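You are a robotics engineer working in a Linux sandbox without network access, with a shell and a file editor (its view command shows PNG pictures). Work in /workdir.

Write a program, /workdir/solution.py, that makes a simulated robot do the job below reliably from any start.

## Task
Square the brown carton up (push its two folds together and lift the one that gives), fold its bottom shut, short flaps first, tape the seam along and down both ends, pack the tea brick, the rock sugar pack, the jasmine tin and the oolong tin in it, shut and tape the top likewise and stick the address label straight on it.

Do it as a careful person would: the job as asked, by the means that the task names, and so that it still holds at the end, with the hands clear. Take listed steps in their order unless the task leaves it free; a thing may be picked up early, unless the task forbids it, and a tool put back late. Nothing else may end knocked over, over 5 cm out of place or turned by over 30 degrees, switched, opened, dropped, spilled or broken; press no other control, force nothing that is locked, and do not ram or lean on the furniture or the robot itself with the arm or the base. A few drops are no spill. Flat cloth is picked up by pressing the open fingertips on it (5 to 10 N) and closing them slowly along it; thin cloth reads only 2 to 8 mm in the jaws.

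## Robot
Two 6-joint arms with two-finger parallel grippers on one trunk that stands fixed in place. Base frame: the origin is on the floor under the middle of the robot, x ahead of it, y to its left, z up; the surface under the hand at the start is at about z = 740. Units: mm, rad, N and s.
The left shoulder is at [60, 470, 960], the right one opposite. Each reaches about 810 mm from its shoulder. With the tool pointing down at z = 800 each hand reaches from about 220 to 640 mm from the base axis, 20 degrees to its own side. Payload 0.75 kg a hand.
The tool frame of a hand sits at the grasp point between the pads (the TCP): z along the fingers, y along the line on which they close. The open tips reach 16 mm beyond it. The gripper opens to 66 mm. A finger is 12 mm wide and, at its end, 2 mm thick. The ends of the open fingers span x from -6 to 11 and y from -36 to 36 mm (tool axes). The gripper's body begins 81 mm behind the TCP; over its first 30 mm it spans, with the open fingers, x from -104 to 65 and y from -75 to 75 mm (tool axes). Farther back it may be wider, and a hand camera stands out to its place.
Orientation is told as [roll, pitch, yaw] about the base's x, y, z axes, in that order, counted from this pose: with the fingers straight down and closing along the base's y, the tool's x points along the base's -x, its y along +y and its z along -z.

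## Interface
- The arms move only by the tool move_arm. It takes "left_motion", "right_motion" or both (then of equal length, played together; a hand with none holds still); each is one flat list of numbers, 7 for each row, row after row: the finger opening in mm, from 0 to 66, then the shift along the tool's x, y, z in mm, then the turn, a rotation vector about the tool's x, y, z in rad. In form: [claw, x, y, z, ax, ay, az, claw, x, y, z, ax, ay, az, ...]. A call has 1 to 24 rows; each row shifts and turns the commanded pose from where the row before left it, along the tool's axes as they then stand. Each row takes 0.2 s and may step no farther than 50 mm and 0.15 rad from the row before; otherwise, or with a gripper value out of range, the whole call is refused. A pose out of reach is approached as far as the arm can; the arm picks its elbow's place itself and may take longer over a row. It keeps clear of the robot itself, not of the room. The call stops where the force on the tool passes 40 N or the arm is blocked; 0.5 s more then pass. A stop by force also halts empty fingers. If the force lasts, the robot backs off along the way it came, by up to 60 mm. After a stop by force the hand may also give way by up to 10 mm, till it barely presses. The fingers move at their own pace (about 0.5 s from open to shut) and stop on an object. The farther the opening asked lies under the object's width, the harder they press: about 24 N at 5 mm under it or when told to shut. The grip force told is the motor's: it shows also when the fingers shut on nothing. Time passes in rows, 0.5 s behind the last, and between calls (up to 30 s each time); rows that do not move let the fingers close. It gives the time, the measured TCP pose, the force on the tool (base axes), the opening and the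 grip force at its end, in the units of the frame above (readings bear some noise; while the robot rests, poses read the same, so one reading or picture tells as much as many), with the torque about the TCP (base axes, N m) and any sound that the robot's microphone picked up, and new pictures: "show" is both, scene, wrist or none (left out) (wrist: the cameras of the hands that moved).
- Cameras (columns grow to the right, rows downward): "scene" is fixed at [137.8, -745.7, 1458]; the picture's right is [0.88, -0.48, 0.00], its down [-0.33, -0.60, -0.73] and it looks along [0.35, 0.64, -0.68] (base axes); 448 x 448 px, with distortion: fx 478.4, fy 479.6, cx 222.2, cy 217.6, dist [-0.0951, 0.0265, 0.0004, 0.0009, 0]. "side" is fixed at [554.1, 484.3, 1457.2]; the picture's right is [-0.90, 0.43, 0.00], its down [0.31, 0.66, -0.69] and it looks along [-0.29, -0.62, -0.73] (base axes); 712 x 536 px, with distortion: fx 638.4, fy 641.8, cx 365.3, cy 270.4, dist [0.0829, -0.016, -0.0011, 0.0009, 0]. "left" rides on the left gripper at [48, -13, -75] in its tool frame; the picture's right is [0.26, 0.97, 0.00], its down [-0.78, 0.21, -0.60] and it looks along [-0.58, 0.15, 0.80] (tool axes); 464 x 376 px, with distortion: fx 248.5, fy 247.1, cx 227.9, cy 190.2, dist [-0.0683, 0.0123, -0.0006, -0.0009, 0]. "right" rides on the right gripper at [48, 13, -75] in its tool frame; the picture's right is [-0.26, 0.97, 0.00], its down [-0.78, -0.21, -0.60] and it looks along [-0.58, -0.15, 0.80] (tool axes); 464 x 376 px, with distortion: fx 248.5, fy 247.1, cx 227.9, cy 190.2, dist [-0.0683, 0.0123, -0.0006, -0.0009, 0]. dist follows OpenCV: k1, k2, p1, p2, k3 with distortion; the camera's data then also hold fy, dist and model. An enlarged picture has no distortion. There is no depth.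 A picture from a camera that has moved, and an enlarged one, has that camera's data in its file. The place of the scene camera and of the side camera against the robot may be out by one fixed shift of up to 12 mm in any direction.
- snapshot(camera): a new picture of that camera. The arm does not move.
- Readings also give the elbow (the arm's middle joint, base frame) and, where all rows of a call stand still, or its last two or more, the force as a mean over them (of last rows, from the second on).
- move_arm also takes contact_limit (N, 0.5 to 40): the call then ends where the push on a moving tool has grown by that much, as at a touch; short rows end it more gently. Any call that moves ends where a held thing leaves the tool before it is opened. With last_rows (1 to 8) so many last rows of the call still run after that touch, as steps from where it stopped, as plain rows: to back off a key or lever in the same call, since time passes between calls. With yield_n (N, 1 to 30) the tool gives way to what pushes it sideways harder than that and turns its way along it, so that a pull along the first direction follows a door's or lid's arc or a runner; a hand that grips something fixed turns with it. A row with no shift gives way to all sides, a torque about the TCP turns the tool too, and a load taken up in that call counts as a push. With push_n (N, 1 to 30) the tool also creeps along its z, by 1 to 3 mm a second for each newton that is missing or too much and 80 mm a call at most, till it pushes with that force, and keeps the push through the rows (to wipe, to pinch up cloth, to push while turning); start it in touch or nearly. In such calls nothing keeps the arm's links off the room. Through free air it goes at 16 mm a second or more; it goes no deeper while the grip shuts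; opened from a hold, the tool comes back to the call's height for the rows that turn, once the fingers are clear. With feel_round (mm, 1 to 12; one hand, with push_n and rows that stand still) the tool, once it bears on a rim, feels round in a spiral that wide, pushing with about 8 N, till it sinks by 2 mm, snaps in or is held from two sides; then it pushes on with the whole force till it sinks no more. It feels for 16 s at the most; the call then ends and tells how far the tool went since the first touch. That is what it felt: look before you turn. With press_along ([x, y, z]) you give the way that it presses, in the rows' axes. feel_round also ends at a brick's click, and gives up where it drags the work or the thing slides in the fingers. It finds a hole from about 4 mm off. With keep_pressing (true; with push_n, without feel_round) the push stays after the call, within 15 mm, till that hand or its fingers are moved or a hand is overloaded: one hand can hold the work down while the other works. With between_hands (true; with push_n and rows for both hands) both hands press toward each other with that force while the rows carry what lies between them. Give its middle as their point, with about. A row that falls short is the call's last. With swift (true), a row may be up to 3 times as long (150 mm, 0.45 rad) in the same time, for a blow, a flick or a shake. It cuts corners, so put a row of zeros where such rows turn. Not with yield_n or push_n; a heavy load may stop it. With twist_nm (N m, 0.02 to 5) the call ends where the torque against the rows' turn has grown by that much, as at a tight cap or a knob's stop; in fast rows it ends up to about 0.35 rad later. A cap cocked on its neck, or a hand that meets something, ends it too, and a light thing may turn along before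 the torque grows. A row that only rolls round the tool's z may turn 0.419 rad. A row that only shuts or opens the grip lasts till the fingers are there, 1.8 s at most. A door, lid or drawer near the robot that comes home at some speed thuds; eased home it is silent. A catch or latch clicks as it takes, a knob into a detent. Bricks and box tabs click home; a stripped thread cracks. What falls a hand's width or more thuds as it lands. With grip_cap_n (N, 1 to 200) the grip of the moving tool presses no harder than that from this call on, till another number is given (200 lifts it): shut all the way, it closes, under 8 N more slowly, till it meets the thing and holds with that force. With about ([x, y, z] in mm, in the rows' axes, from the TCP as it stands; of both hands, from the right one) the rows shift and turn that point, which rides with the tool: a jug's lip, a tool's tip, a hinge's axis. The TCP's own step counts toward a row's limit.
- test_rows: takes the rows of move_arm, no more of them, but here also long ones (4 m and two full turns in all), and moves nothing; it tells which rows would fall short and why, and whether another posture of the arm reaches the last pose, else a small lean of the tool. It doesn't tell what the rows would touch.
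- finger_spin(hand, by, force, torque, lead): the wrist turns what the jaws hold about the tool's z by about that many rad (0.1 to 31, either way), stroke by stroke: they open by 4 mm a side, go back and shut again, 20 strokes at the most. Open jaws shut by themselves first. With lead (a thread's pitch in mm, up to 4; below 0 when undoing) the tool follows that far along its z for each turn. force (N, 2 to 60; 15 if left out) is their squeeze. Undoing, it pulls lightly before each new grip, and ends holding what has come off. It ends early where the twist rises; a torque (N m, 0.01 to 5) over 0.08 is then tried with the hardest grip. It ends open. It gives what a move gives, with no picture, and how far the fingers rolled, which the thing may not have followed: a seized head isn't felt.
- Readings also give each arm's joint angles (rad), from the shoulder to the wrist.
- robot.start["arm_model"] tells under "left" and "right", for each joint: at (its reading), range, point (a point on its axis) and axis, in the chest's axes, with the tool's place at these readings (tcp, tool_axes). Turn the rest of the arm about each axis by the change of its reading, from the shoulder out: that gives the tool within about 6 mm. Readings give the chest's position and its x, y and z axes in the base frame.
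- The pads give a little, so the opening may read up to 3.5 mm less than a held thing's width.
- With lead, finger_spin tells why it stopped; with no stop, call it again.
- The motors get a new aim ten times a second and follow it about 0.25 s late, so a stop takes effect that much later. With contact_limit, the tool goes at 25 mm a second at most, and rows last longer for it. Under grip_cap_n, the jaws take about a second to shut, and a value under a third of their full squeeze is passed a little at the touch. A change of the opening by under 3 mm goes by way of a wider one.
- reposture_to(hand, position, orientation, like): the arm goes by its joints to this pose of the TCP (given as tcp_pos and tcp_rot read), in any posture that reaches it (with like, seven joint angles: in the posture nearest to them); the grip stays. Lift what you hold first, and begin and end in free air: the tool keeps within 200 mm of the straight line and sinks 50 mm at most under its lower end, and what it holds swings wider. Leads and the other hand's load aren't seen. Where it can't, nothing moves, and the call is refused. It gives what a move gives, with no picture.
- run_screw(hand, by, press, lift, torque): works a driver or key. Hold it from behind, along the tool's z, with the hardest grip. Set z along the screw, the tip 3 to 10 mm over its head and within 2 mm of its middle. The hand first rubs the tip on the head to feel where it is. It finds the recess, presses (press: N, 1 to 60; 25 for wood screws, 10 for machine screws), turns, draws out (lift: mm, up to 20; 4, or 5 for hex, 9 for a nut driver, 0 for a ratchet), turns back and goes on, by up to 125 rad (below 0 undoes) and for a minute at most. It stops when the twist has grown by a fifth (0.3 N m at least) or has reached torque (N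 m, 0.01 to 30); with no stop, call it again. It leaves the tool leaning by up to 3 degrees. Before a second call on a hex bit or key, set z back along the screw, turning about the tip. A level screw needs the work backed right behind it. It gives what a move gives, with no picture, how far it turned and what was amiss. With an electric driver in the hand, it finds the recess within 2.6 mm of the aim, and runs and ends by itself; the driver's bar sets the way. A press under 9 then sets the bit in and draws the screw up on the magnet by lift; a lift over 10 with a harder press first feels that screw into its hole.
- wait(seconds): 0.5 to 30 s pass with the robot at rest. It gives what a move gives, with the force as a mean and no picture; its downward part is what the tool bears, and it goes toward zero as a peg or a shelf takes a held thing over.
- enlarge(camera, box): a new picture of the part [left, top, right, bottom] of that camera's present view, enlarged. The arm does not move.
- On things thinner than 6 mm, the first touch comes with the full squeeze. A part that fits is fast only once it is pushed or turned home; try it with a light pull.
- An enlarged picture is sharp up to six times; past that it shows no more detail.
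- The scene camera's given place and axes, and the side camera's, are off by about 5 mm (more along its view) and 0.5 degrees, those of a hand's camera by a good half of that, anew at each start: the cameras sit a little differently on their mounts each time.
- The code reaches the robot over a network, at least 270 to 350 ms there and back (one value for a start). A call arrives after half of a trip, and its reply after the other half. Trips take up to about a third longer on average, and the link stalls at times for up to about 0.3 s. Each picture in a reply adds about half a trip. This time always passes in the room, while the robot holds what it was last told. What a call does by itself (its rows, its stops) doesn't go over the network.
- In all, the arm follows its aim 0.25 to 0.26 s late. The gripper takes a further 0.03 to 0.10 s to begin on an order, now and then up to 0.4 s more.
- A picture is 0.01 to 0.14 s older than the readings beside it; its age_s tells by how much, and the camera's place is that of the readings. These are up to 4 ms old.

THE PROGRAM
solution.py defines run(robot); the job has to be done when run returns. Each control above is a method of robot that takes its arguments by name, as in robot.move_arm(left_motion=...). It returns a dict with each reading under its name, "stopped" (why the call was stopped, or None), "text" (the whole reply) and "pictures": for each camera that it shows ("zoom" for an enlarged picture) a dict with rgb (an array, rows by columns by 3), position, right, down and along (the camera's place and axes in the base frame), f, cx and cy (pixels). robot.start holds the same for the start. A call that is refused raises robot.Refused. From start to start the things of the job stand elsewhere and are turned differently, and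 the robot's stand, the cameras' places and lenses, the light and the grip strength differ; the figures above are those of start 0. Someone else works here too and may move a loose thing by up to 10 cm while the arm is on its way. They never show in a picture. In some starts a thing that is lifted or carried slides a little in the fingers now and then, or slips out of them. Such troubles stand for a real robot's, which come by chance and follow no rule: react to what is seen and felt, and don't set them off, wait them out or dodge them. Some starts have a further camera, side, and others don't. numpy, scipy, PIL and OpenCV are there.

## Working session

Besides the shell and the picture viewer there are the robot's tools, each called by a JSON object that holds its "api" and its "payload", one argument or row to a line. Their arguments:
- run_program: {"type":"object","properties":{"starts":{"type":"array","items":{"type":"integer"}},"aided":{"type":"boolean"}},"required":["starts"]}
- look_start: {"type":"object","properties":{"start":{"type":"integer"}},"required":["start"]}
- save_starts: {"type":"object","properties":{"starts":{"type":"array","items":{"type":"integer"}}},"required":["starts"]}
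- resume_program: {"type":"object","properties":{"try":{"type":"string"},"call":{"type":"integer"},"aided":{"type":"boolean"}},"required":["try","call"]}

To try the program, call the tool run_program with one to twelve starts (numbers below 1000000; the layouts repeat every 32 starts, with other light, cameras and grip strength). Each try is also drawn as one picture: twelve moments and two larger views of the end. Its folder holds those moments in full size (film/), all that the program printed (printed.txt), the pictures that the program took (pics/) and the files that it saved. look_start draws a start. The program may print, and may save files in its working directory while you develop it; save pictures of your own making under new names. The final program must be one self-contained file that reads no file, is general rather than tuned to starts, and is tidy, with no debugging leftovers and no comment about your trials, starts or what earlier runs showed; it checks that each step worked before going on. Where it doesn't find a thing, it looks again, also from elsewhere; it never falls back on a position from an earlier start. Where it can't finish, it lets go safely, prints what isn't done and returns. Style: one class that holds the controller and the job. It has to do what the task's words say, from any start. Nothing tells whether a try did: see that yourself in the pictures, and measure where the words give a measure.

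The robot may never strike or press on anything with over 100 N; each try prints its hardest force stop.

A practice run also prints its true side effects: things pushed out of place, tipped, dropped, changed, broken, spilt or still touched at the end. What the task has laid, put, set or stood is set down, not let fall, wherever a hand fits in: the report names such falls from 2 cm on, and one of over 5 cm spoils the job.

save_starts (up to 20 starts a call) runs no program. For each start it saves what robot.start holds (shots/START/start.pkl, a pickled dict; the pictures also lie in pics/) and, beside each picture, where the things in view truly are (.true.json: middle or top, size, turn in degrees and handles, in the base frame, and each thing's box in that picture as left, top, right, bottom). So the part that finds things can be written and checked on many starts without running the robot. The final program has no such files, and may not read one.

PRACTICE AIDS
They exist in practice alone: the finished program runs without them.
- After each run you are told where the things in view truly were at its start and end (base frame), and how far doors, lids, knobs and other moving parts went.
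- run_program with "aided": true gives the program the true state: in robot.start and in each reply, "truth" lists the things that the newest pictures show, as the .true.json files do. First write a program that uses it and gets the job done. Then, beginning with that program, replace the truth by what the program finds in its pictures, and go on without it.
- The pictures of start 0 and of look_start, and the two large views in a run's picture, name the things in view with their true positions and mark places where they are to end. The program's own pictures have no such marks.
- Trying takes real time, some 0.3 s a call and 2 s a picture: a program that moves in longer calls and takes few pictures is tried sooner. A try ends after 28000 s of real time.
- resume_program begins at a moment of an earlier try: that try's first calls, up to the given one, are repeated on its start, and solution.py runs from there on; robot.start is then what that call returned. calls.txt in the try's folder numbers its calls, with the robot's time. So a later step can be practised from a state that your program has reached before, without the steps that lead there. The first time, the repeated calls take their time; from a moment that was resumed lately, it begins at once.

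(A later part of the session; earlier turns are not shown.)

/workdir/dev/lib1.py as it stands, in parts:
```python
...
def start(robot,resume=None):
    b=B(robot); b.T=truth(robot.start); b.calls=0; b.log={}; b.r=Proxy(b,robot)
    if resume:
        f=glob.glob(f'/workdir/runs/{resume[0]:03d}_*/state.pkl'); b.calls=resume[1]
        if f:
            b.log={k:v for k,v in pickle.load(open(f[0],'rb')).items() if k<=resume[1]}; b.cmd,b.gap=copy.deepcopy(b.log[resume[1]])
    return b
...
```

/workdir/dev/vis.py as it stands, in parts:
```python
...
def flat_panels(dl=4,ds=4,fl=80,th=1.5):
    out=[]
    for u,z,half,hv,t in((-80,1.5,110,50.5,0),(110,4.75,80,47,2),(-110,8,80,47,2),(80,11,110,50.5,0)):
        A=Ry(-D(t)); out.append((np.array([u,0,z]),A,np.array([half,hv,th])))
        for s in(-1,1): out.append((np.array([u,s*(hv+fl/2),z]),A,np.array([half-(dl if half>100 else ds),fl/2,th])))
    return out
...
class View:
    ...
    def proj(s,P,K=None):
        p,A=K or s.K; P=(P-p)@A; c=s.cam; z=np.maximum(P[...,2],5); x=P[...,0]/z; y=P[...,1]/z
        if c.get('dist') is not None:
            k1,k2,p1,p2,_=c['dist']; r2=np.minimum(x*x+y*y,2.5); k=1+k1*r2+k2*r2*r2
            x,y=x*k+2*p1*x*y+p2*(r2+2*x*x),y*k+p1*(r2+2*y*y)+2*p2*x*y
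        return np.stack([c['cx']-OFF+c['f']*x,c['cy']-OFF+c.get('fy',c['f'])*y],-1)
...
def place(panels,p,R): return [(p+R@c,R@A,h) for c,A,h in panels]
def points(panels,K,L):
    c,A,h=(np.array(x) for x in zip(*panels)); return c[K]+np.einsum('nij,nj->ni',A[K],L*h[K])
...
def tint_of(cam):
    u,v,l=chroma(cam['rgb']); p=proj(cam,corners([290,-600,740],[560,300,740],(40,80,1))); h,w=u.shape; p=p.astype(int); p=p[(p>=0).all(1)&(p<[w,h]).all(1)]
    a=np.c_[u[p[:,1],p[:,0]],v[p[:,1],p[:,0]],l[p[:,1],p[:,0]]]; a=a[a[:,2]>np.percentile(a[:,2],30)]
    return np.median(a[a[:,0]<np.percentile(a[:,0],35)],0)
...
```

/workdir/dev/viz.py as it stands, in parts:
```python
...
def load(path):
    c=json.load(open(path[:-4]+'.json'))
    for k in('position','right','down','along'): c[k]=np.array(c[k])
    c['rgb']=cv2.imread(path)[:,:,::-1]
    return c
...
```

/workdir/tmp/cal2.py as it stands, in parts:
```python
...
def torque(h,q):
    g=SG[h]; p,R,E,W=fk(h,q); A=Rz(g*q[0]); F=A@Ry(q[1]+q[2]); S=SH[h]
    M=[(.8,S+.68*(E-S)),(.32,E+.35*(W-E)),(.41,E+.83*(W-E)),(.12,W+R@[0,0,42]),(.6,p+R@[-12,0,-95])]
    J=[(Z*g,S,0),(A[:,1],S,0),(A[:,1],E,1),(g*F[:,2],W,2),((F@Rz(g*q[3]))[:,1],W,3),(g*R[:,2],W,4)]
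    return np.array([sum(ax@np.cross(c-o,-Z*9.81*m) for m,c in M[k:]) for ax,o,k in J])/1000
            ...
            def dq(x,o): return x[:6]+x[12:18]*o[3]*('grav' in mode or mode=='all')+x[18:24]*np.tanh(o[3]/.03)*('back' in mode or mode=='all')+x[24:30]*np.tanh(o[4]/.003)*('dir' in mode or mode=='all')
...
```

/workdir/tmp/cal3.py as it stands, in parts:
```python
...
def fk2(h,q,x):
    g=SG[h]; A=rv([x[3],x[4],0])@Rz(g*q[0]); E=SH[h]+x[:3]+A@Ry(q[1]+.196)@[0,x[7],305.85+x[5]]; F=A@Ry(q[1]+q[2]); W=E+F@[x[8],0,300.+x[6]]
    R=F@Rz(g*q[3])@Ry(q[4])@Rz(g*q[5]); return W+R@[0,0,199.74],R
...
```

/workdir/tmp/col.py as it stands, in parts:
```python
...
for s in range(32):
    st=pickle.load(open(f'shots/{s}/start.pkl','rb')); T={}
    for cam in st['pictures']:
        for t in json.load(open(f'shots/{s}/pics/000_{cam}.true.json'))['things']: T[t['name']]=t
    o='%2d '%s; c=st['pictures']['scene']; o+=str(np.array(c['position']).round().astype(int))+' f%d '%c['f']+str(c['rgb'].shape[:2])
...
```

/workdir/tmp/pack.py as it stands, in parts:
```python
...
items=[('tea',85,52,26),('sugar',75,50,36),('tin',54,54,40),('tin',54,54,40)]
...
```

```bash
cd /workdir && cat > tmp/cal4.py <<'E'
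exec(open('tmp/cal3.py').read().split("for d in(")[0])
for d,h in(('058_start16','left'),('058_start14','right'),('057_start6','left')):
    out,p,R=pickle.load(open(f'tmp/{d}.pkl','rb')); M=place(flat_panels(3.9,3.4,80.2),p,R); rec=pickle.load(open(f'runs/{d}/cal.pkl','rb'))[0]
    O=[]
    for (hh,L,V,K0),r in zip(out,rec):
        if hh!=h: continue
        q=q6(L,h); p0,R0_=fk(h,q)[:2]; K,Lc,T,N=[a[::2] for a in V.obs]; qc=min([ik(h,*r[3],f)[0] for f in(0,1)],key=lambda k:np.abs(k-q).sum())
        O.append((q,V,R0_.T@(K0[0]-p0),R0_.T@K0[1],torque(h,q),points(M,K,Lc),T,N,qc-q))
    def res(x,o,dq=0,dp=0):
        q,V,c,A,tau,P,T,N,_=o; pp,RR=fk2(h,q+x[:6]+dq,np.r_[x[12:15],np.zeros(6)]); return ((V.proj(P,(pp+dp+RR@(c+x[6:9]),RR@rv(x[9:12])@A))-T)*N).sum(1)
    sig=np.r_[[.1]*6,[5]*3,[.01]*3,20,20,20]
    x=least_squares(lambda y:np.r_[np.concatenate([res(y*sig,o) for o in O]),y],np.zeros(15),loss='soft_l1',f_scale=.7).x*sig
    print(d,h,np.degrees(x[:6]),x[6:9],x[12:15])
    for q in([1.05,.24,1.24,0,1.68,1.05],[.72,.19,1.57,0,1.4,.72],[.9,.5,1.2,0,1.25,.9]): print('  tcp err',fk2(h,np.array(q)+x[:6],np.r_[x[12:15],np.zeros(6)])[0]-fk(h,np.array(q))[0])
    for o in O:
        s=least_squares(lambda y:np.r_[res(x,o,y*.004),y*1.5],np.zeros(6),loss='soft_l1',f_scale=.7)
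        print(o[0].round(1),'%.2f>%.2f'%(np.abs(res(x,o)).mean(),np.abs(s.fun[:-6]).mean()),'dq',np.degrees(s.x*.004).round(1),'tau',o[4][1:].round(1),'dir',np.degrees(o[8]).round(1))
E
OMP_NUM_THREADS=1 python3 tmp/cal4.py
```

```text
058_start16 left [-1.16 -0.58  0.16  4.09 -4.36  3.94] [ 2.88 -3.39  1.63] [-13.15   5.26  -5.73]
  tcp err [-10.99  -9.37  -1.39]
  tcp err [-5.81 -8.28 -1.58]
  tcp err [-5.94 -7.25  2.69]
[ 0.6  0.4  1.7  0.8  0.5 -2.8] 0.62>0.51 dq [-0.1 -0.   0.1 -0.  -0.  -0. ] tau [ 6.7  3.4 -0.2  0.2 -0.1] dir [ 0.2  0.3 -0.1  0.3 -0.3 -0.5]
[ 1.2  0.8  0.5 -0.5  1.4 -1.9] 1.95>0.23 dq [0.1 0.  0.1 0.2 0.2 0. ] tau [ 8.7  3.6  0.3  0.3 -0. ] dir [-0.3 -0.8  1.5  0.4 -0.8  0.6]
[ 0.8 -0.   2.5  2.6  0.7  0.2] 0.57>0.21 dq [0.1 0.  0.1 0.  0.  0.1] tau [ 3.8  2.9 -0.1 -0.6  0. ] dir [-0.3 -0.4  0.5  0.2  0.1  0.1]
[0.5 0.5 1.7 1.5 1.1 0.2] 0.63>0.36 dq [-0.1  0.   0.1 -0.   0.  -0.1] tau [ 6.8  3.  -0.5 -0.3  0. ] dir [-0.2  0.4 -0.6 -0.3  0.2 -0.1]
[ 1.3  0.2  1.8 -0.4  0.8  0.3] 0.40>0.22 dq [ 0.1 -0.   0.  -0.   0.  -0.1] tau [ 5.9  3.5  0.2  0.3 -0. ] dir [-0.2  0.1  0.2  0.8 -0.2 -0.6]
[ 1.5  0.8  0.6 -0.3  1.2  1.9] 0.58>0.23 dq [ 0.1  0.1  0.  -0.  -0.  -0.1] tau [8.6 3.7 0.3 0.3 0. ] dir [-0.2 -0.8  0.7  0.8 -0.5  0.2]
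[0.7 0.4 1.5 0.8 0.5 2.8] 0.42>0.29 dq [ 0.1  0.1 -0.1 -0.  -0.1 -0. ] tau [ 7.2  3.7 -0.3  0.2 -0. ] dir [-0.1 -1.3  0.6  0.2 -0.4 -0. ]
[ 1.   0.7  1.  -2.7 -1.  -2.3] 0.24>0.17 dq [ 0.   0.  -0.   0.   0.1  0. ] tau [ 8.5  3.8 -0.2 -0.3  0. ] dir [ 0.1  0.   0.1  0.6  0.4 -0.8]
[ 1.5  0.9  0.7  2.7 -1.4 -2. ] 0.89>0.24 dq [-0.1  0.   0.  -0.2 -0.  -0.2] tau [ 8.9  3.6  0.3 -0.2 -0. ] dir [ 0.  -0.6  0.6  0.7  0.5  0.4]
[ 0.6  0.1  2.2 -0.9 -0.4 -1.4] 1.11>0.41 dq [-0.2 -0.1 -0.  -0.  -0.  -0. ] tau [ 4.8  3.1 -0.2  0.4 -0.1] dir [-0.5 -0.6  0.2 -1.7 -0.1  1.1]
[ 1.4  1.   0.7  2.1 -1.1  1.1] 1.03>0.30 dq [-0.  -0.  -0.  -0.2 -0.  -0.1] tau [ 9.2  3.7  0.5 -0.1  0. ] dir [ 0.2 -0.6  0.8  0.1  0.3  1.3]
[ 0.6  0.2  2.  -2.  -0.8  2.4] 0.57>0.35 dq [-0.  -0.1  0.1  0.  -0.  -0.1] tau [ 5.2  3.1 -0.3  0.1  0. ] dir [ 0.  -0.8  0.7  0.1  0.4  0.2]
[ 1.3  0.3  1.3  2.6 -1.4  2.4] 0.32>0.20 dq [-0.   0.  -0.  -0.1  0.  -0. ] tau [ 6.4  3.6  0.3 -0.2 -0. ] dir [ 0.   0.2 -0.3  0.5  0.3  0.3]
[ 1.4  0.1  2.2  1.1 -0.8  2.6] 0.38>0.22 dq [-0.   0.1  0.   0.  -0.  -0. ] tau [ 4.7  3.   0.3  0.5 -0. ] dir [ 0.  -0.7  0.5 -0.5  0.4  0.7]
058_start14 right [ 1.09  0.57 -0.08 -2.9  -4.95  2.03] [-2.11  1.67 -0.2 ] [-15.13  -0.47   1.52]
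  tcp err [-4.37 14.82 -1.79]
  tcp err [-0.42 10.11 -1.62]
  tcp err [-5.29 13.72  0.77]
[ 0.4 -0.3  1.6 -0.2  1.4 -2.5] 0.57>0.23 dq [ 0.   0.2  0.   0.1 -0.2  0.1] tau [ 3.2  3.6  0.1  0.2 -0. ] dir [-0.1  0.8 -1.  -0.3  0.2  0. ]
[ 1.5  1.   0.7 -1.2  2.  -2.3] 0.77>0.54 dq [ 0.4  0.1 -0.  -0.2 -0.  -0. ] tau [ 8.7  3.   0.5 -0.2  0.1] dir [ 0.  -0.4 -0.2  0.6  0.1  0.2]
[ 1.6  0.2  2.1 -1.1  1.4 -2. ] 0.76>0.32 dq [ 0.3  0.1  0.   0.1  0.3 -0. ] tau [ 4.7  2.5  0.4 -0.4  0.1] dir [ 0.3 -1.3  0.1  0.9 -0.6 -0.4]
[-1.  -0.1  2.3  0.6  1.8 -0.9] 0.62>0.37 dq [ 0.1 -0.2  0.  -0.1  0.  -0.1] tau [ 3.   2.5 -0.3 -0.5  0.1] dir [-0.1 -1.  -0.  -0.4  0.1  1.5]
[ 1.1  0.2  1.2 -0.6  2.1 -0.9] 0.29>0.26 dq [-0.  0.  0.  0. -0.  0.] tau [ 5.6  3.2  0.3 -0.2 -0. ] dir [-0.3  0.4 -0.7  0.3  0.1 -0.2]
[ 0.6 -0.3  2.3  0.1  1.   0.4] 0.51>0.37 dq [ 0.  -0.1  0.   0.  -0.   0.1] tau [ 2.5  3.4 -0.   0.2  0. ] dir [-0.4 -0.2  0.3  0.5  0.1  0. ]
[-0.2  0.1  1.8  0.8  1.2  2.2] 0.48>0.29 dq [-0.   0.1  0.1  0.  -0.1  0.1] tau [ 5.   3.3 -0.4 -0.1 -0. ] dir [ 0.1  0.3 -0.4 -0.4 -0.5  0.7]
[ 0.8  0.5  0.6 -0.   1.9  2.2] 0.30>0.28 dq [ 0.   0.1  0.  -0.  -0.  -0. ] tau [6.9 3.2 0.1 0.  0. ] dir [-0.   0.4 -0.5  0.4 -0.1  0.2]
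[ 1.2 -0.3  1.9 -0.4  1.1  2.5] 0.63>0.23 dq [0.1 0.  0.  0.1 0.  0. ] tau [3.3 3.6 0.3 0.2 0. ] dir [-0.2 -0.6  0.   0.9 -0.2 -0.4]
[-1.1 -0.4  2.4  0.9  1.3  2.5] 0.31>0.27 dq [ 0.  -0.1  0.  -0.   0.1 -0. ] tau [ 1.9  2.9 -0.4 -0.2 -0.1] dir [-0.1 -0.7 -0.1 -0.8 -0.1  0.7]
[-0.2 -0.2  2.2 -2.2 -1.3 -2.5] 0.47>0.24 dq [ 0.1  0.   0.  -0.1  0.2 -0. ] tau [ 3.1  3.1 -0.4  0.2  0. ] dir [-0.   0.2  0.4 -0.7  0.3  0.4]
[ 0.7 -0.2  2.   2.8 -0.8  0.2] 2.55>0.21 dq [-0.3  0.  -0.1 -0.4  0.1  0. ] tau [ 3.6  3.6  0.2 -0.2  0. ] dir [ 0.2  0.4 -0.6  0.3  0.2  0.5]
[-0.8  0.   2.4 -2.4 -1.6  2.2] 0.68>0.39 dq [ 0.  -0.2  0.   0.  -0.  -0.1] tau [ 3.3  1.9 -0.3  0.5  0.1] dir [-0.4  0.1  0.3 -0.8  0.4  0.6]
[ 1.6  0.1  2.   2.2 -1.7  2.4] 0.63>0.26 dq [ 0.2  0.   0.  -0.1 -0.2 -0. ] tau [ 4.6  2.7  0.4  0.4 -0. ] dir [ 0.3  0.2 -0.9  0.8 -0.8 -0.3]
057_start6 left [ 1.41  0.45  0.11 -5.36  3.47  5.32] [ 4.    1.33 -4.59] [10.88 -3.33 -4.58]
  tcp err [12.38 10.6  -6.93]
  tcp err [ 7.8  11.14 -6.78]
  tcp err [  7.51   9.35 -10.41]
[ 0.8  0.5  1.3  0.2  0.6 -2.3] 0.41>0.20 dq [ 0.1 -0.  -0.   0.  -0.   0.1] tau [ 7.5  3.8 -0.1  0.4 -0. ] dir [ 0.3  0.4 -0.5 -0.1 -0.2 -0.1]
[ 1.5  1.   0.8 -1.2  1.  -2.2] 0.28>0.27 dq [ 0. -0.  0. -0.  0. -0.] tau [9.2 3.7 0.5 0.  0. ] dir [-0.1 -0.1 -0.2  0.4 -0.1  0.1]
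[ 1.4  0.3  1.9 -1.4  0.8  0. ] 0.34>0.25 dq [-0.  -0.   0.1  0.1  0.   0.1] tau [ 6.   3.1  0.3 -0.2 -0.1] dir [-0.4 -1.1  0.4  0.6 -0.6 -0.3]
[0.9 0.1 2.2 2.8 0.6 0.1] 0.41>0.22 dq [ 0.  -0.   0.1  0.   0.   0. ] tau [ 5.   3.1 -0.1 -0.6  0. ] dir [ 0.2  0.5  0.1 -0.6  0.   0.5]
[ 1.2  0.8  0.6 -0.   1.5  0.4] 0.24>0.18 dq [ 0. -0. -0.  0.  0.  0.] tau [8.5 3.6 0.  0.3 0. ] dir [ 0.2 -0.1  0.4  0.4 -0.4  0.1]
[0.8 0.7 1.3 1.4 0.5 1.7] 0.70>0.24 dq [ 0.1  0.1  0.   0.  -0.2  0.1] tau [ 8.3  3.6 -0.3 -0.1 -0. ] dir [-0.3 -1.1 -0.1 -0.6  0.1  0.5]
[ 1.4  0.4  1.4 -0.5  0.6  2.1] 0.78>0.22 dq [ 0.1  0.   0.   0.  -0.1 -0. ] tau [7.2 3.8 0.2 0.4 0.1] dir [-0.1 -1.  -0.3  1.2 -0.  -0.9]
[ 1.   0.3  1.6 -2.5 -0.6 -2.7] 0.37>0.28 dq [-0.  -0.  -0.  -0.  -0.  -0.1] tau [ 6.6  3.7 -0.2 -0.3  0. ] dir [ 0.   0.6 -0.8  0.5 -0.3 -0.7]
[ 0.8  0.9  0.5 -2.5 -1.4 -2.5] 0.75>0.22 dq [-0.1 -0.1  0.   0.1 -0.1  0.6] tau [ 9.1  3.7 -0.4 -0.2  0. ] dir [-0.1 -0.8  1.7  0.3  0.9 -0.6]
[ 1.5  0.6  1.1  2.6 -1.2 -2.4] 0.50>0.20 dq [-0.  -0.   0.  -0.1 -0.  -0.1] tau [ 7.8  3.6  0.3 -0.2 -0. ] dir [-0.1 -1.2  0.   1.1  0.3 -0.3]
[ 1.   0.9  0.9 -2.7 -0.4 -1. ] 0.58>0.26 dq [-0.  -0.  -0.   0.   0.1  0. ] tau [ 9.1  3.9 -0.1 -0.5  0. ] dir [-0.2  0.2 -0.6  0.4  0.2 -0.1]
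[ 1.5  0.5  1.8  1.  -0.6  1.5] 0.23>0.16 dq [-0.  -0.   0.  -0.1  0.  -0.1] tau [7.  3.1 0.3 0.5 0.1] dir [ 0.4 -1.2  0.1  0.5  0.1  0.3]
[ 1.3  0.6  0.7  2.6 -1.5  2.3] 0.41>0.24 dq [-0.1  0.  -0.  -0.  -0.   0. ] tau [ 8.   3.6  0.3 -0.2 -0. ] dir [-0.9 -0.  -0.3  0.9  0.1  0.2]
[ 0.8  0.3  1.8 -2.1 -0.8  2.6] 0.51>0.24 dq [-0.1 -0.  -0.  -0.1 -0.  -0.1] tau [ 6.4  3.3 -0.3 -0.   0. ] dir [-0.2 -0.9  0.3 -0.2  0.3  0.5]
```

```bash
cd /workdir
cat > tmp/lay.py <<'E'
import sys; sys.path.insert(0,'dev')
from vis import *
ims=[]
xs=np.arange(850,100,-3.); ys=np.arange(420,-780,-3.); P=np.stack([*np.meshgrid(xs,ys,indexing='ij'),np.full((len(xs),len(ys)),745.)],-1)
LAY={}
for s in range(32):
    st=pickle.load(open(f'shots/{s}/start.pkl','rb')); T={}; best=None
    for cam in st['pictures']:
        for t in json.load(open(f'shots/{s}/pics/000_{cam}.true.json'))['things']: T[t['name']]=t
    for cam in('scene','side'):
        c=st['pictures'][cam]; uv=proj(c,P.reshape(-1,3)).reshape(*P.shape[:2],2).astype(np.float32); im=cv2.remap(c['rgb'],uv[...,0],uv[...,1],1)
        best=im if best is None else np.where((im.mean(2)>best.mean(2)+25)[...,None]&(best.mean(2)<45)[...,None],im,best)
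    im=np.ascontiguousarray((best*1.4).clip(0,255).astype(np.uint8)); px=lambda p:(int((420-p[1])/3),int((850-p[0])/3))
    for k,t in T.items():
        if 'size' in t and 'centre' in t and 'carton' not in k:
            q=np.array(t['centre'])+np.array([[-1,-1,0],[1,-1,0],[1,1,0],[-1,1,0]])*t['size']/2@Rz(D(t['yaw'])).T; cv2.polylines(im,[np.array([px(p) for p in q])],True,(255,255,0),1)
    q=np.array([400,-145,0])+np.array([[-1,-1,0],[1,-1,0],[1,1,0],[-1,1,0]])*[113,83,0]@Rz(D(150)).T; cv2.polylines(im,[np.array([px(p) for p in q])],True,(0,255,0),1)
    for y in(-470,470): cv2.circle(im,px([168,y]),3,(255,0,255),-1)
    cv2.putText(im,str(s),(4,16),0,.6,(0,255,255),2); ims.append(im); LAY[s]=T
pickle.dump(LAY,open('tmp/lay.pkl','wb'))
for k in(0,1): cv2.imwrite(f'tmp/lay{k}.png',np.vstack([np.hstack(ims[i:i+4]) for i in range(k*16,k*16+16,4)])[...,::-1])
E
python3 tmp/lay.py
```

```text
(no output)
```

View /workdir/tmp/lay0.png

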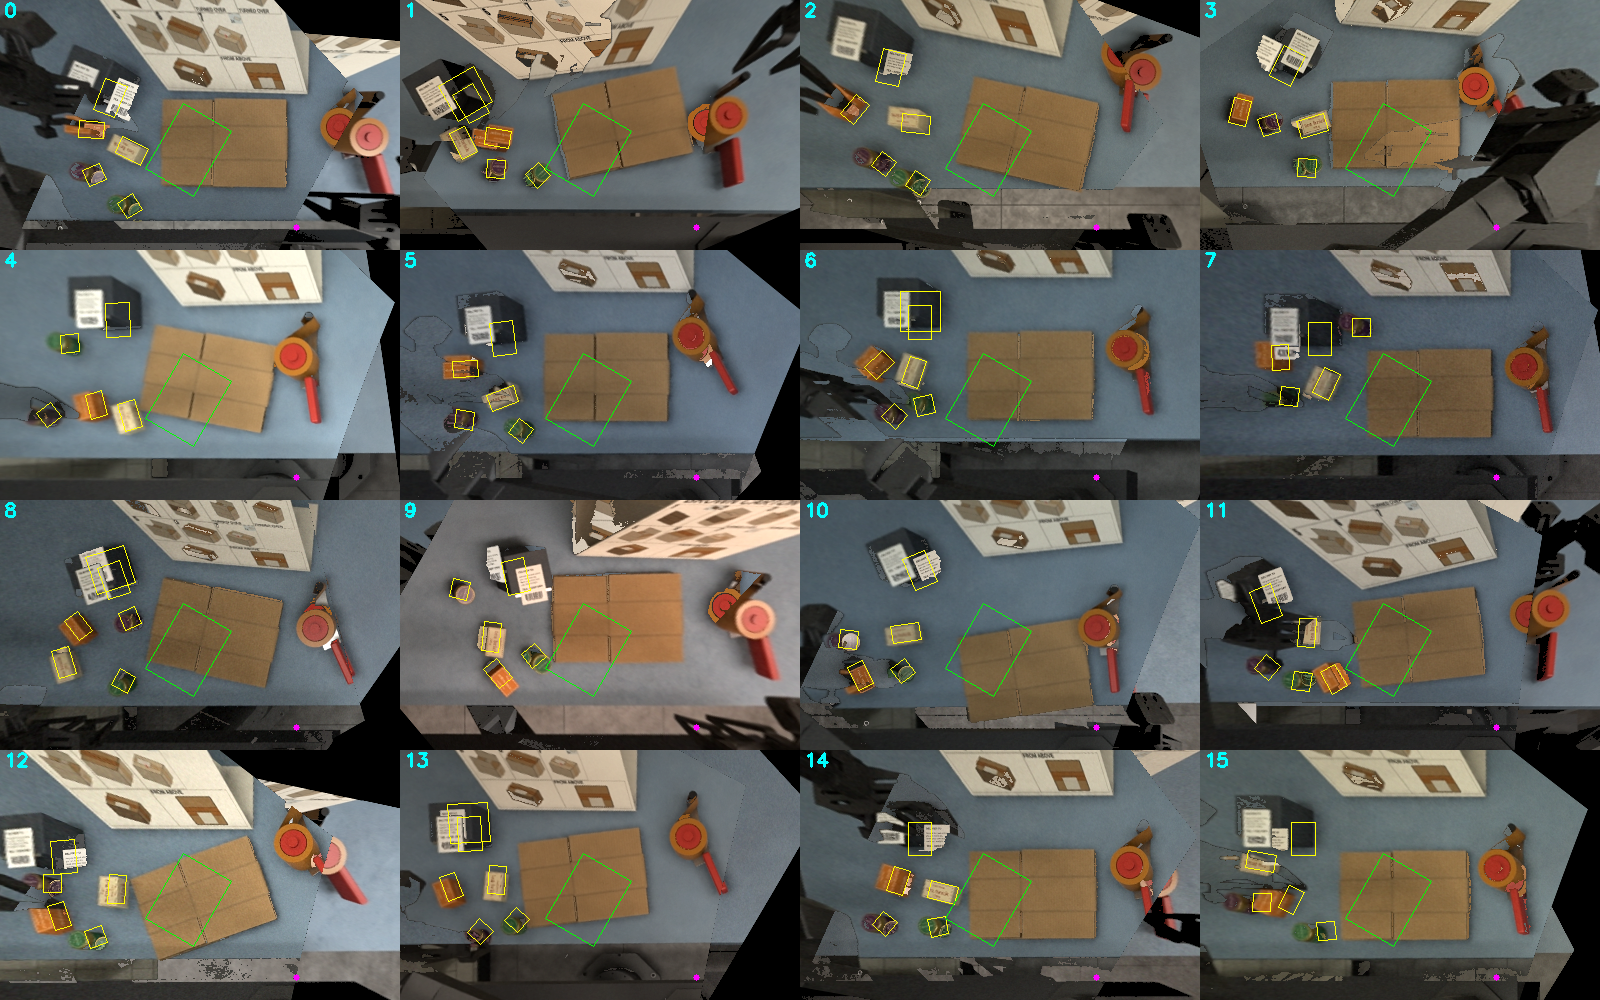

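View /workdir/tmp/lay1.png

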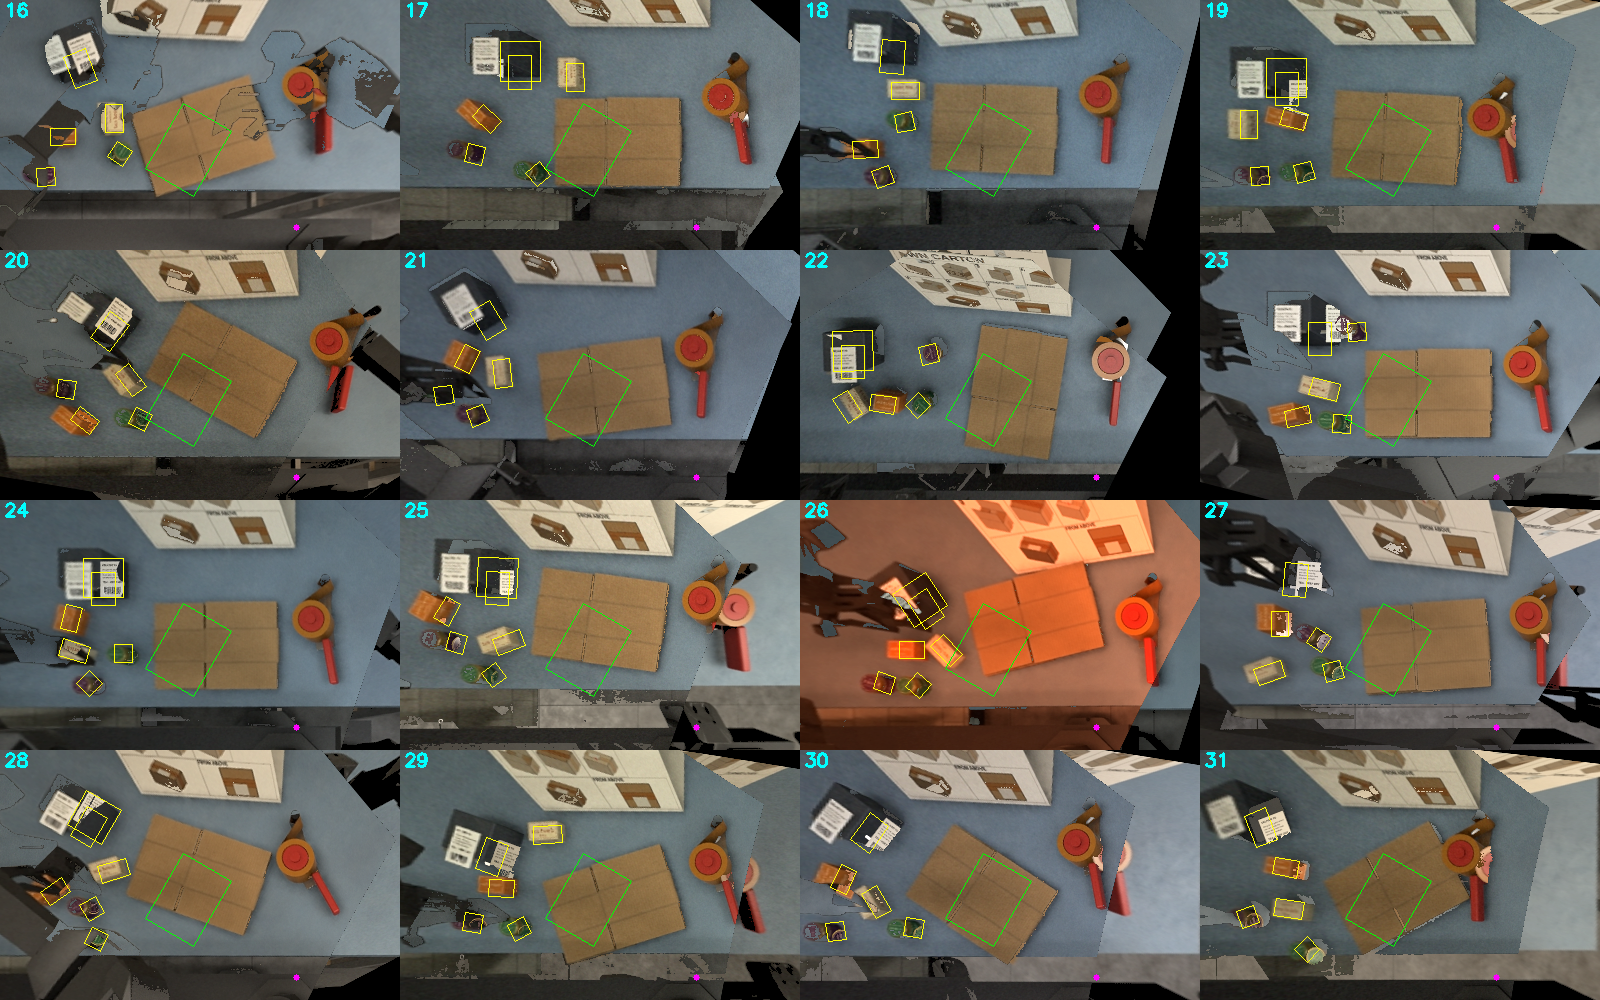

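```bash
cd /workdir && cat > tmp/fric.py <<'E'
import sys,glob; sys.path.insert(0,'dev')
from vis import *
exec(open('tmp/cal2.py').read().split('def camK')[0].split('import vis')[1])
import matplotlib
E
cat > tmp/fric.py <<'E'
import sys,glob; sys.path.insert(0,'dev')
from vis import *
exec(open('tmp/cal2.py').read().split('def camK')[0].split('import vis')[1])
for d in('057_start6','058_start14','058_start16'):
    rec=pickle.load(open(f'runs/{d}/cal.pkl','rb'))[0]
    for h in('right','left'):
        Q=[];Cm=[]
        for hh,L,cam,cmd in rec:
            if hh==h: q=q6(L,h); Q.append(q); Cm.append(min([ik(h,*cmd,f)[0] for f in(0,1)],key=lambda k:np.abs(k-q).sum()))
        Q,Cm=np.array(Q),np.array(Cm); E=np.degrees(Cm-Q)[1:]; dq=np.diff(Cm,axis=0); tau=np.array([torque(h,q) for q in Q[1:]])
        print(d,h)
        for j in range(6):
            A=np.c_[np.sign(dq[:,j]),tau[:,j] if j else np.ones(len(E))]; x=np.linalg.lstsq(A,E[:,j],rcond=None)[0]
            if d=='057_start6' and j in(1,2): print(np.c_[dq[:,j],E[:,j],tau[:,j]].T)
            print('  j',j,'fit',x,'std %.2f>%.2f'%(E[:,j].std(),(E[:,j]-A@x).std()))
E
python3 tmp/fric.py; cat runs/057_start6/calls.txt | head -12 | cut -c1-200
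```

```text
057_start6 right
  j 0 fit [0.1  0.01] std 0.31>0.29
[[ 0.88 -1.37 -0.22  0.63 -0.23 -0.32  0.33  0.78 -0.72  0.59 -0.66 -0.1   0.33]
 [-0.6  -0.07 -0.19  0.05 -1.19  0.09  0.03  0.63  0.06  0.03 -0.16  0.02 -0.16]
 [ 8.8   2.36  1.79  5.04  2.55  1.93  4.03  7.85  4.08  7.27  3.96  2.4   3.91]]
  j 1 fit [ 0.14 -0.02] std 0.40>0.39
[[-1.06  1.92 -0.37 -0.98  1.32 -0.33 -0.28 -1.23  1.37 -0.96  0.39  1.02 -0.25]
 [ 0.69  0.15 -0.88 -0.56 -0.38 -0.91 -1.04 -1.51 -0.09 -0.15  0.08  0.43 -0.81]
 [ 3.08  3.01  3.68  3.24  1.94  3.34  3.45  3.27  3.15  3.21  3.44  2.5   2.02]]
  j 2 fit [ 0.33 -0.1 ] std 0.61>0.52
  j 3 fit [-0.06  1.08] std 0.53>0.27
  j 4 fit [0.05 0.64] std 0.35>0.31
  j 5 fit [0.46 2.29] std 0.47>0.50
057_start6 left
  j 0 fit [ 0.15 -0.08] std 0.31>0.27
[[ 0.5  -0.67 -0.14  0.61 -0.07 -0.27 -0.09  0.6  -0.36  0.29 -0.39  0.16 -0.31]
 [-0.14 -1.07  0.51 -0.08 -1.1  -0.96  0.58 -0.81 -1.23  0.25 -1.23 -0.05 -0.94]
 [ 9.2   6.    5.03  8.5   8.34  7.25  6.64  9.1   7.85  9.09  6.95  7.99  6.42]]
  j 1 fit [ 0.31 -0.06] std 0.65>0.58
[[-0.53  1.17  0.29 -1.64  0.7   0.15  0.15 -1.08  0.65 -0.23  0.87 -1.09  1.06]
 [-0.24  0.4   0.07  0.41 -0.14 -0.34 -0.79  1.7   0.01 -0.58  0.14 -0.33  0.34]
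 [ 3.73  3.12  3.08  3.62  3.65  3.75  3.71  3.67  3.62  3.88  3.12  3.56  3.32]]
  j 2 fit [-0.11  0.02] std 0.59>0.58
  j 3 fit [-0.09  1.42] std 0.54>0.41
  j 4 fit [-0.   -0.19] std 0.37>0.36
  j 5 fit [ 0.06 -3.3 ] std 0.45>0.43
058_start14 right
  j 0 fit [ 0.11 -0.07] std 0.23>0.20
  j 1 fit [ 0.56 -0.08] std 0.56>0.26
  j 2 fit [ 0.26 -0.05] std 0.41>0.31
  j 3 fit [0.09 1.69] std 0.62>0.23
  j 4 fit [0.09 0.34] std 0.33>0.33
  j 5 fit [0.19 2.11] std 0.51>0.53
058_start14 left
  j 0 fit [ 0.08 -0.03] std 0.16>0.14
  j 1 fit [ 0.13 -0.05] std 0.58>0.56
  j 2 fit [-0.29  0.14] std 0.68>0.60
  j 3 fit [0.31 0.17] std 0.35>0.30
  j 4 fit [ 0.05 -1.26] std 0.57>0.38
  j 5 fit [0.1  1.84] std 0.36>0.34
058_start16 right
  j 0 fit [ 0.12 -0.01] std 0.23>0.20
  j 1 fit [0.01 0.  ] std 0.33>0.33
  j 2 fit [0.02 0.01] std 0.43>0.43
  j 3 fit [0.01 1.42] std 0.61>0.28
  j 4 fit [-0.01  0.55] std 0.24>0.21
  j 5 fit [0.53 2.1 ] std 0.59>0.57
058_start16 left
  j 0 fit [ 0.08 -0.11] std 0.17>0.15
  j 1 fit [ 0.25 -0.07] std 0.47>0.40
  j 2 fit [0.04 0.12] std 0.49>0.48
  j 3 fit [0.18 0.59] std 0.66>0.59
  j 4 fit [-0.03 -0.47] std 0.40>0.37
  j 5 fit [ 0.37 -3.59] std 0.56>0.47
1 3.3 s move_arm
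2 9.8 s move_arm
3 13.1 s move_arm
4 14.4 s wait
5 14.8 s snapshot
6 17.2 s move_arm
7 18.6 s wait
8 19.0 s snapshot
9 22.9 s move_arm
10 24.3 s wait
11 24.6 s snapshot
12 30.2 s move_arm
```

```bash
cd /workdir
cat > tmp/col2.py <<'E'
import sys; sys.path.insert(0,'dev')
from vis import *
LAY=pickle.load(open('tmp/lay.pkl','rb')); A={}; ims=[]
for s in range(32):
    st=pickle.load(open(f'shots/{s}/start.pkl','rb'))
    for cam in('side','left'):
        c=st['pictures'][cam]; ti=tint_of(c); V=View(c,ti); seg=json.load(open(f'shots/{s}/pics/000_{cam}.true.json'))['things']
        for t in seg:
            if 'box' in t and 'carton' not in t['name']:
                l,tp,r,b=t['box']
                if l<2 or tp<2 or r>V.w-2 or b>V.h-2 or min(r-l,b-tp)<25: continue
                sl=np.s_[tp+(b-tp)//4:b-(b-tp)//4,l+(r-l)//4:r-(r-l)//4]; A.setdefault(t['name'],[]).append(np.c_[V.u[sl].ravel(),V.v[sl].ravel(),V.l[sl].ravel()/ti[2]])
                if cam=='left' and min(r-l,b-tp)>45 and len(ims)<40: ims.append(cv2.resize(c['rgb'][max(tp-10,0):b+10,max(l-10,0):r+10],(150,150)))
for k,v in A.items():
    a=np.vstack(v); print(k,len(v)); print(np.percentile(a,[10,25,50,75,90],axis=0).T)
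cv2.imwrite('tmp/o.png',(np.vstack([np.hstack(ims[i:i+10]) for i in(0,10,20)])[...,::-1]*1.4).clip(0,255))
E
python3 tmp/col2.py; cat tmp/pack.py
```

```text
tea brick 60
[[0.37 0.52 0.57 0.61 0.67]
 [0.01 0.03 0.04 0.06 0.07]
 [0.79 1.21 1.41 1.56 1.67]]
rock sugar pack 52
[[ 0.84  1.11  1.39  1.71  1.88]
 [-0.03  0.03  0.09  0.18  0.24]
 [ 0.68  0.77  0.89  1.04  1.19]]
jasmine tin 44
[[0.03 0.13 0.24 0.36 0.78]
 [0.24 0.28 0.36 0.45 0.5 ]
 [0.49 0.56 0.66 0.78 0.89]]
oolong tin 44
[[ 0.26  0.33  0.41  0.49  0.78]
 [-0.53 -0.4  -0.24 -0.11  0.06]
 [ 0.43  0.5   0.59  0.75  0.96]]
address label 60
[[ 0.25  0.27  0.29  0.3   0.31]
 [-0.01 -0.01 -0.    0.    0.01]
 [ 1.26  1.48  1.7   1.87  2.01]]
label feeder 22
[[ 0.12  0.16  0.28  0.3   0.31]
 [-0.02 -0.01 -0.    0.    0.01]
 [ 0.38  0.57  1.55  1.85  2.03]]
import sys; sys.path.insert(0,'/workdir/dev')
from geo import *
from scipy.optimize import differential_evolution
c=np.array([400,-145,0.]); a=np.array([np.cos(D(150)),np.sin(D(150)),0]); n=np.cross(a,Z)
def cn(lo,hi,k=(2,2,2)): return np.stack(np.meshgrid(*[np.linspace(p,q,m) for p,q,m in zip(lo,hi,k)],indexing='ij'),-1).reshape(-1,3)
H=np.vstack([cn([-20,-75,-98],[20,75,-72]),cn([-108,-21,-133],[-65,21,-93],(5,2,2)),cn([42,2,-92],[62,24,-72]),cn([-40,-24,-165],[15,24,-98],(2,2,4))])
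F=lambda g:np.vstack([cn([-3-24*t,-g/2-2-24*t,16-62*t],[8+11*t,g/2+2+24*t,16-62*t],(2,2,1)) for t in(0,.15,.3,.6,1)])
items=[('tea',85,52,26),('sugar',75,50,36),('tin',54,54,40),('tin',54,54,40)]
def outline(it):
    if it[0]=='tin': t=np.arange(16)*np.pi/8; return np.c_[27*np.cos(t),27*np.sin(t)]
    P=cn([-it[1]/2,-it[2]/2,0],[it[1]/2,it[2]/2,0],(5,3,1))[:,:2]; return P
OL=[outline(i) for i in items]
def sd(P,it,p,u):
    d=P[:,:2]-p
    if it[0]=='tin': return np.linalg.norm(d,axis=1)-27
    q=abs(np.c_[d@u,d@[-u[1],u[0]]])-[it[1]/2,it[2]/2]
def ev(v,pr=False):
    out=[]; done=[]
    for k,it in enumerate(items):
        x,y,az,t=v[4*k:4*k+4]; u=np.array([np.cos(D(az)),np.sin(D(az))]); p=np.array([x,y]); R=lean(az,t,'d405_up')
        T=np.array([x,y,749+it[3]+(15 if k else 13)])
        P=H@R.T+T; d=np.minimum(107-abs(P[:,0]),77-abs(P[:,1])); up=P[:,2]-925
        hc=np.where(up>0,np.hypot(np.maximum(d,0),up),d).min()
        O=p+OL[k]@np.array([u,[-u[1],u[0]]]); Fp=F(it[2]+8)@R.T+T
        wc=min((107-abs(O[:,0])).min(),(77-abs(O[:,1])).min(),(107-abs(Fp[:,0])).min(),(77-abs(Fp[:,1])).min())
        ic=99
        for it2,p2,u2 in done:
            ic=min(ic,sd(O,it2,p2,u2).min(),np.maximum(sd(Fp,it2,p2,u2),Fp[:,2]-749-it2[3]).min())
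        done.append((it,p,u))
        M=np.column_stack([-a,n,Z]); q,m=ik('right',c+M@T,M@R)
        out+=[hc,wc,ic*.8,m-15,(q[4]-.2)*70,(3.05-abs(q[5]))*50]
        if pr: print(it[0],np.round([x,y,az,t]),round(hc),round(wc),round(ic),round(m),q)
    out=np.array(out); return -(-np.log(np.exp(-out/1.5).sum())*1.5)

from scipy.optimize import minimize
for v in([54,21,54,28,-48,-24,-122,30,-13,42,100,33,10,-43,-69,35],[-54,21,126,28,48,-24,-58,30,13,42,70,30,-10,-43,-120,35],[54,21,54,28,50,-24,-54,30,-40,42,110,33,-40,-43,-120,35],[-54,21,126,28,-50,-24,-126,30,40,42,60,30,40,-43,-60,35],[-50,-23,-122,30,-55,25,130,29,20,-42,-60,35,55,40,50,33],[42,-23,-38,27,-49,-23,-121,30,-11,41,97,34,62,39,50,36],[-54,21,126,28,54,21,54,28,-30,-42,-120,35,30,-43,-60,35]):
    r=minimize(ev,np.array(v,float),method='Powell',options=dict(maxfev=2500)); print(-r.fun); ev(r.x,True)[ WARN:0@2.006] global loadsave.cpp:1063 imwrite_ Unsupported depth image for selected encoder is fallbacked to CV_8U.
```

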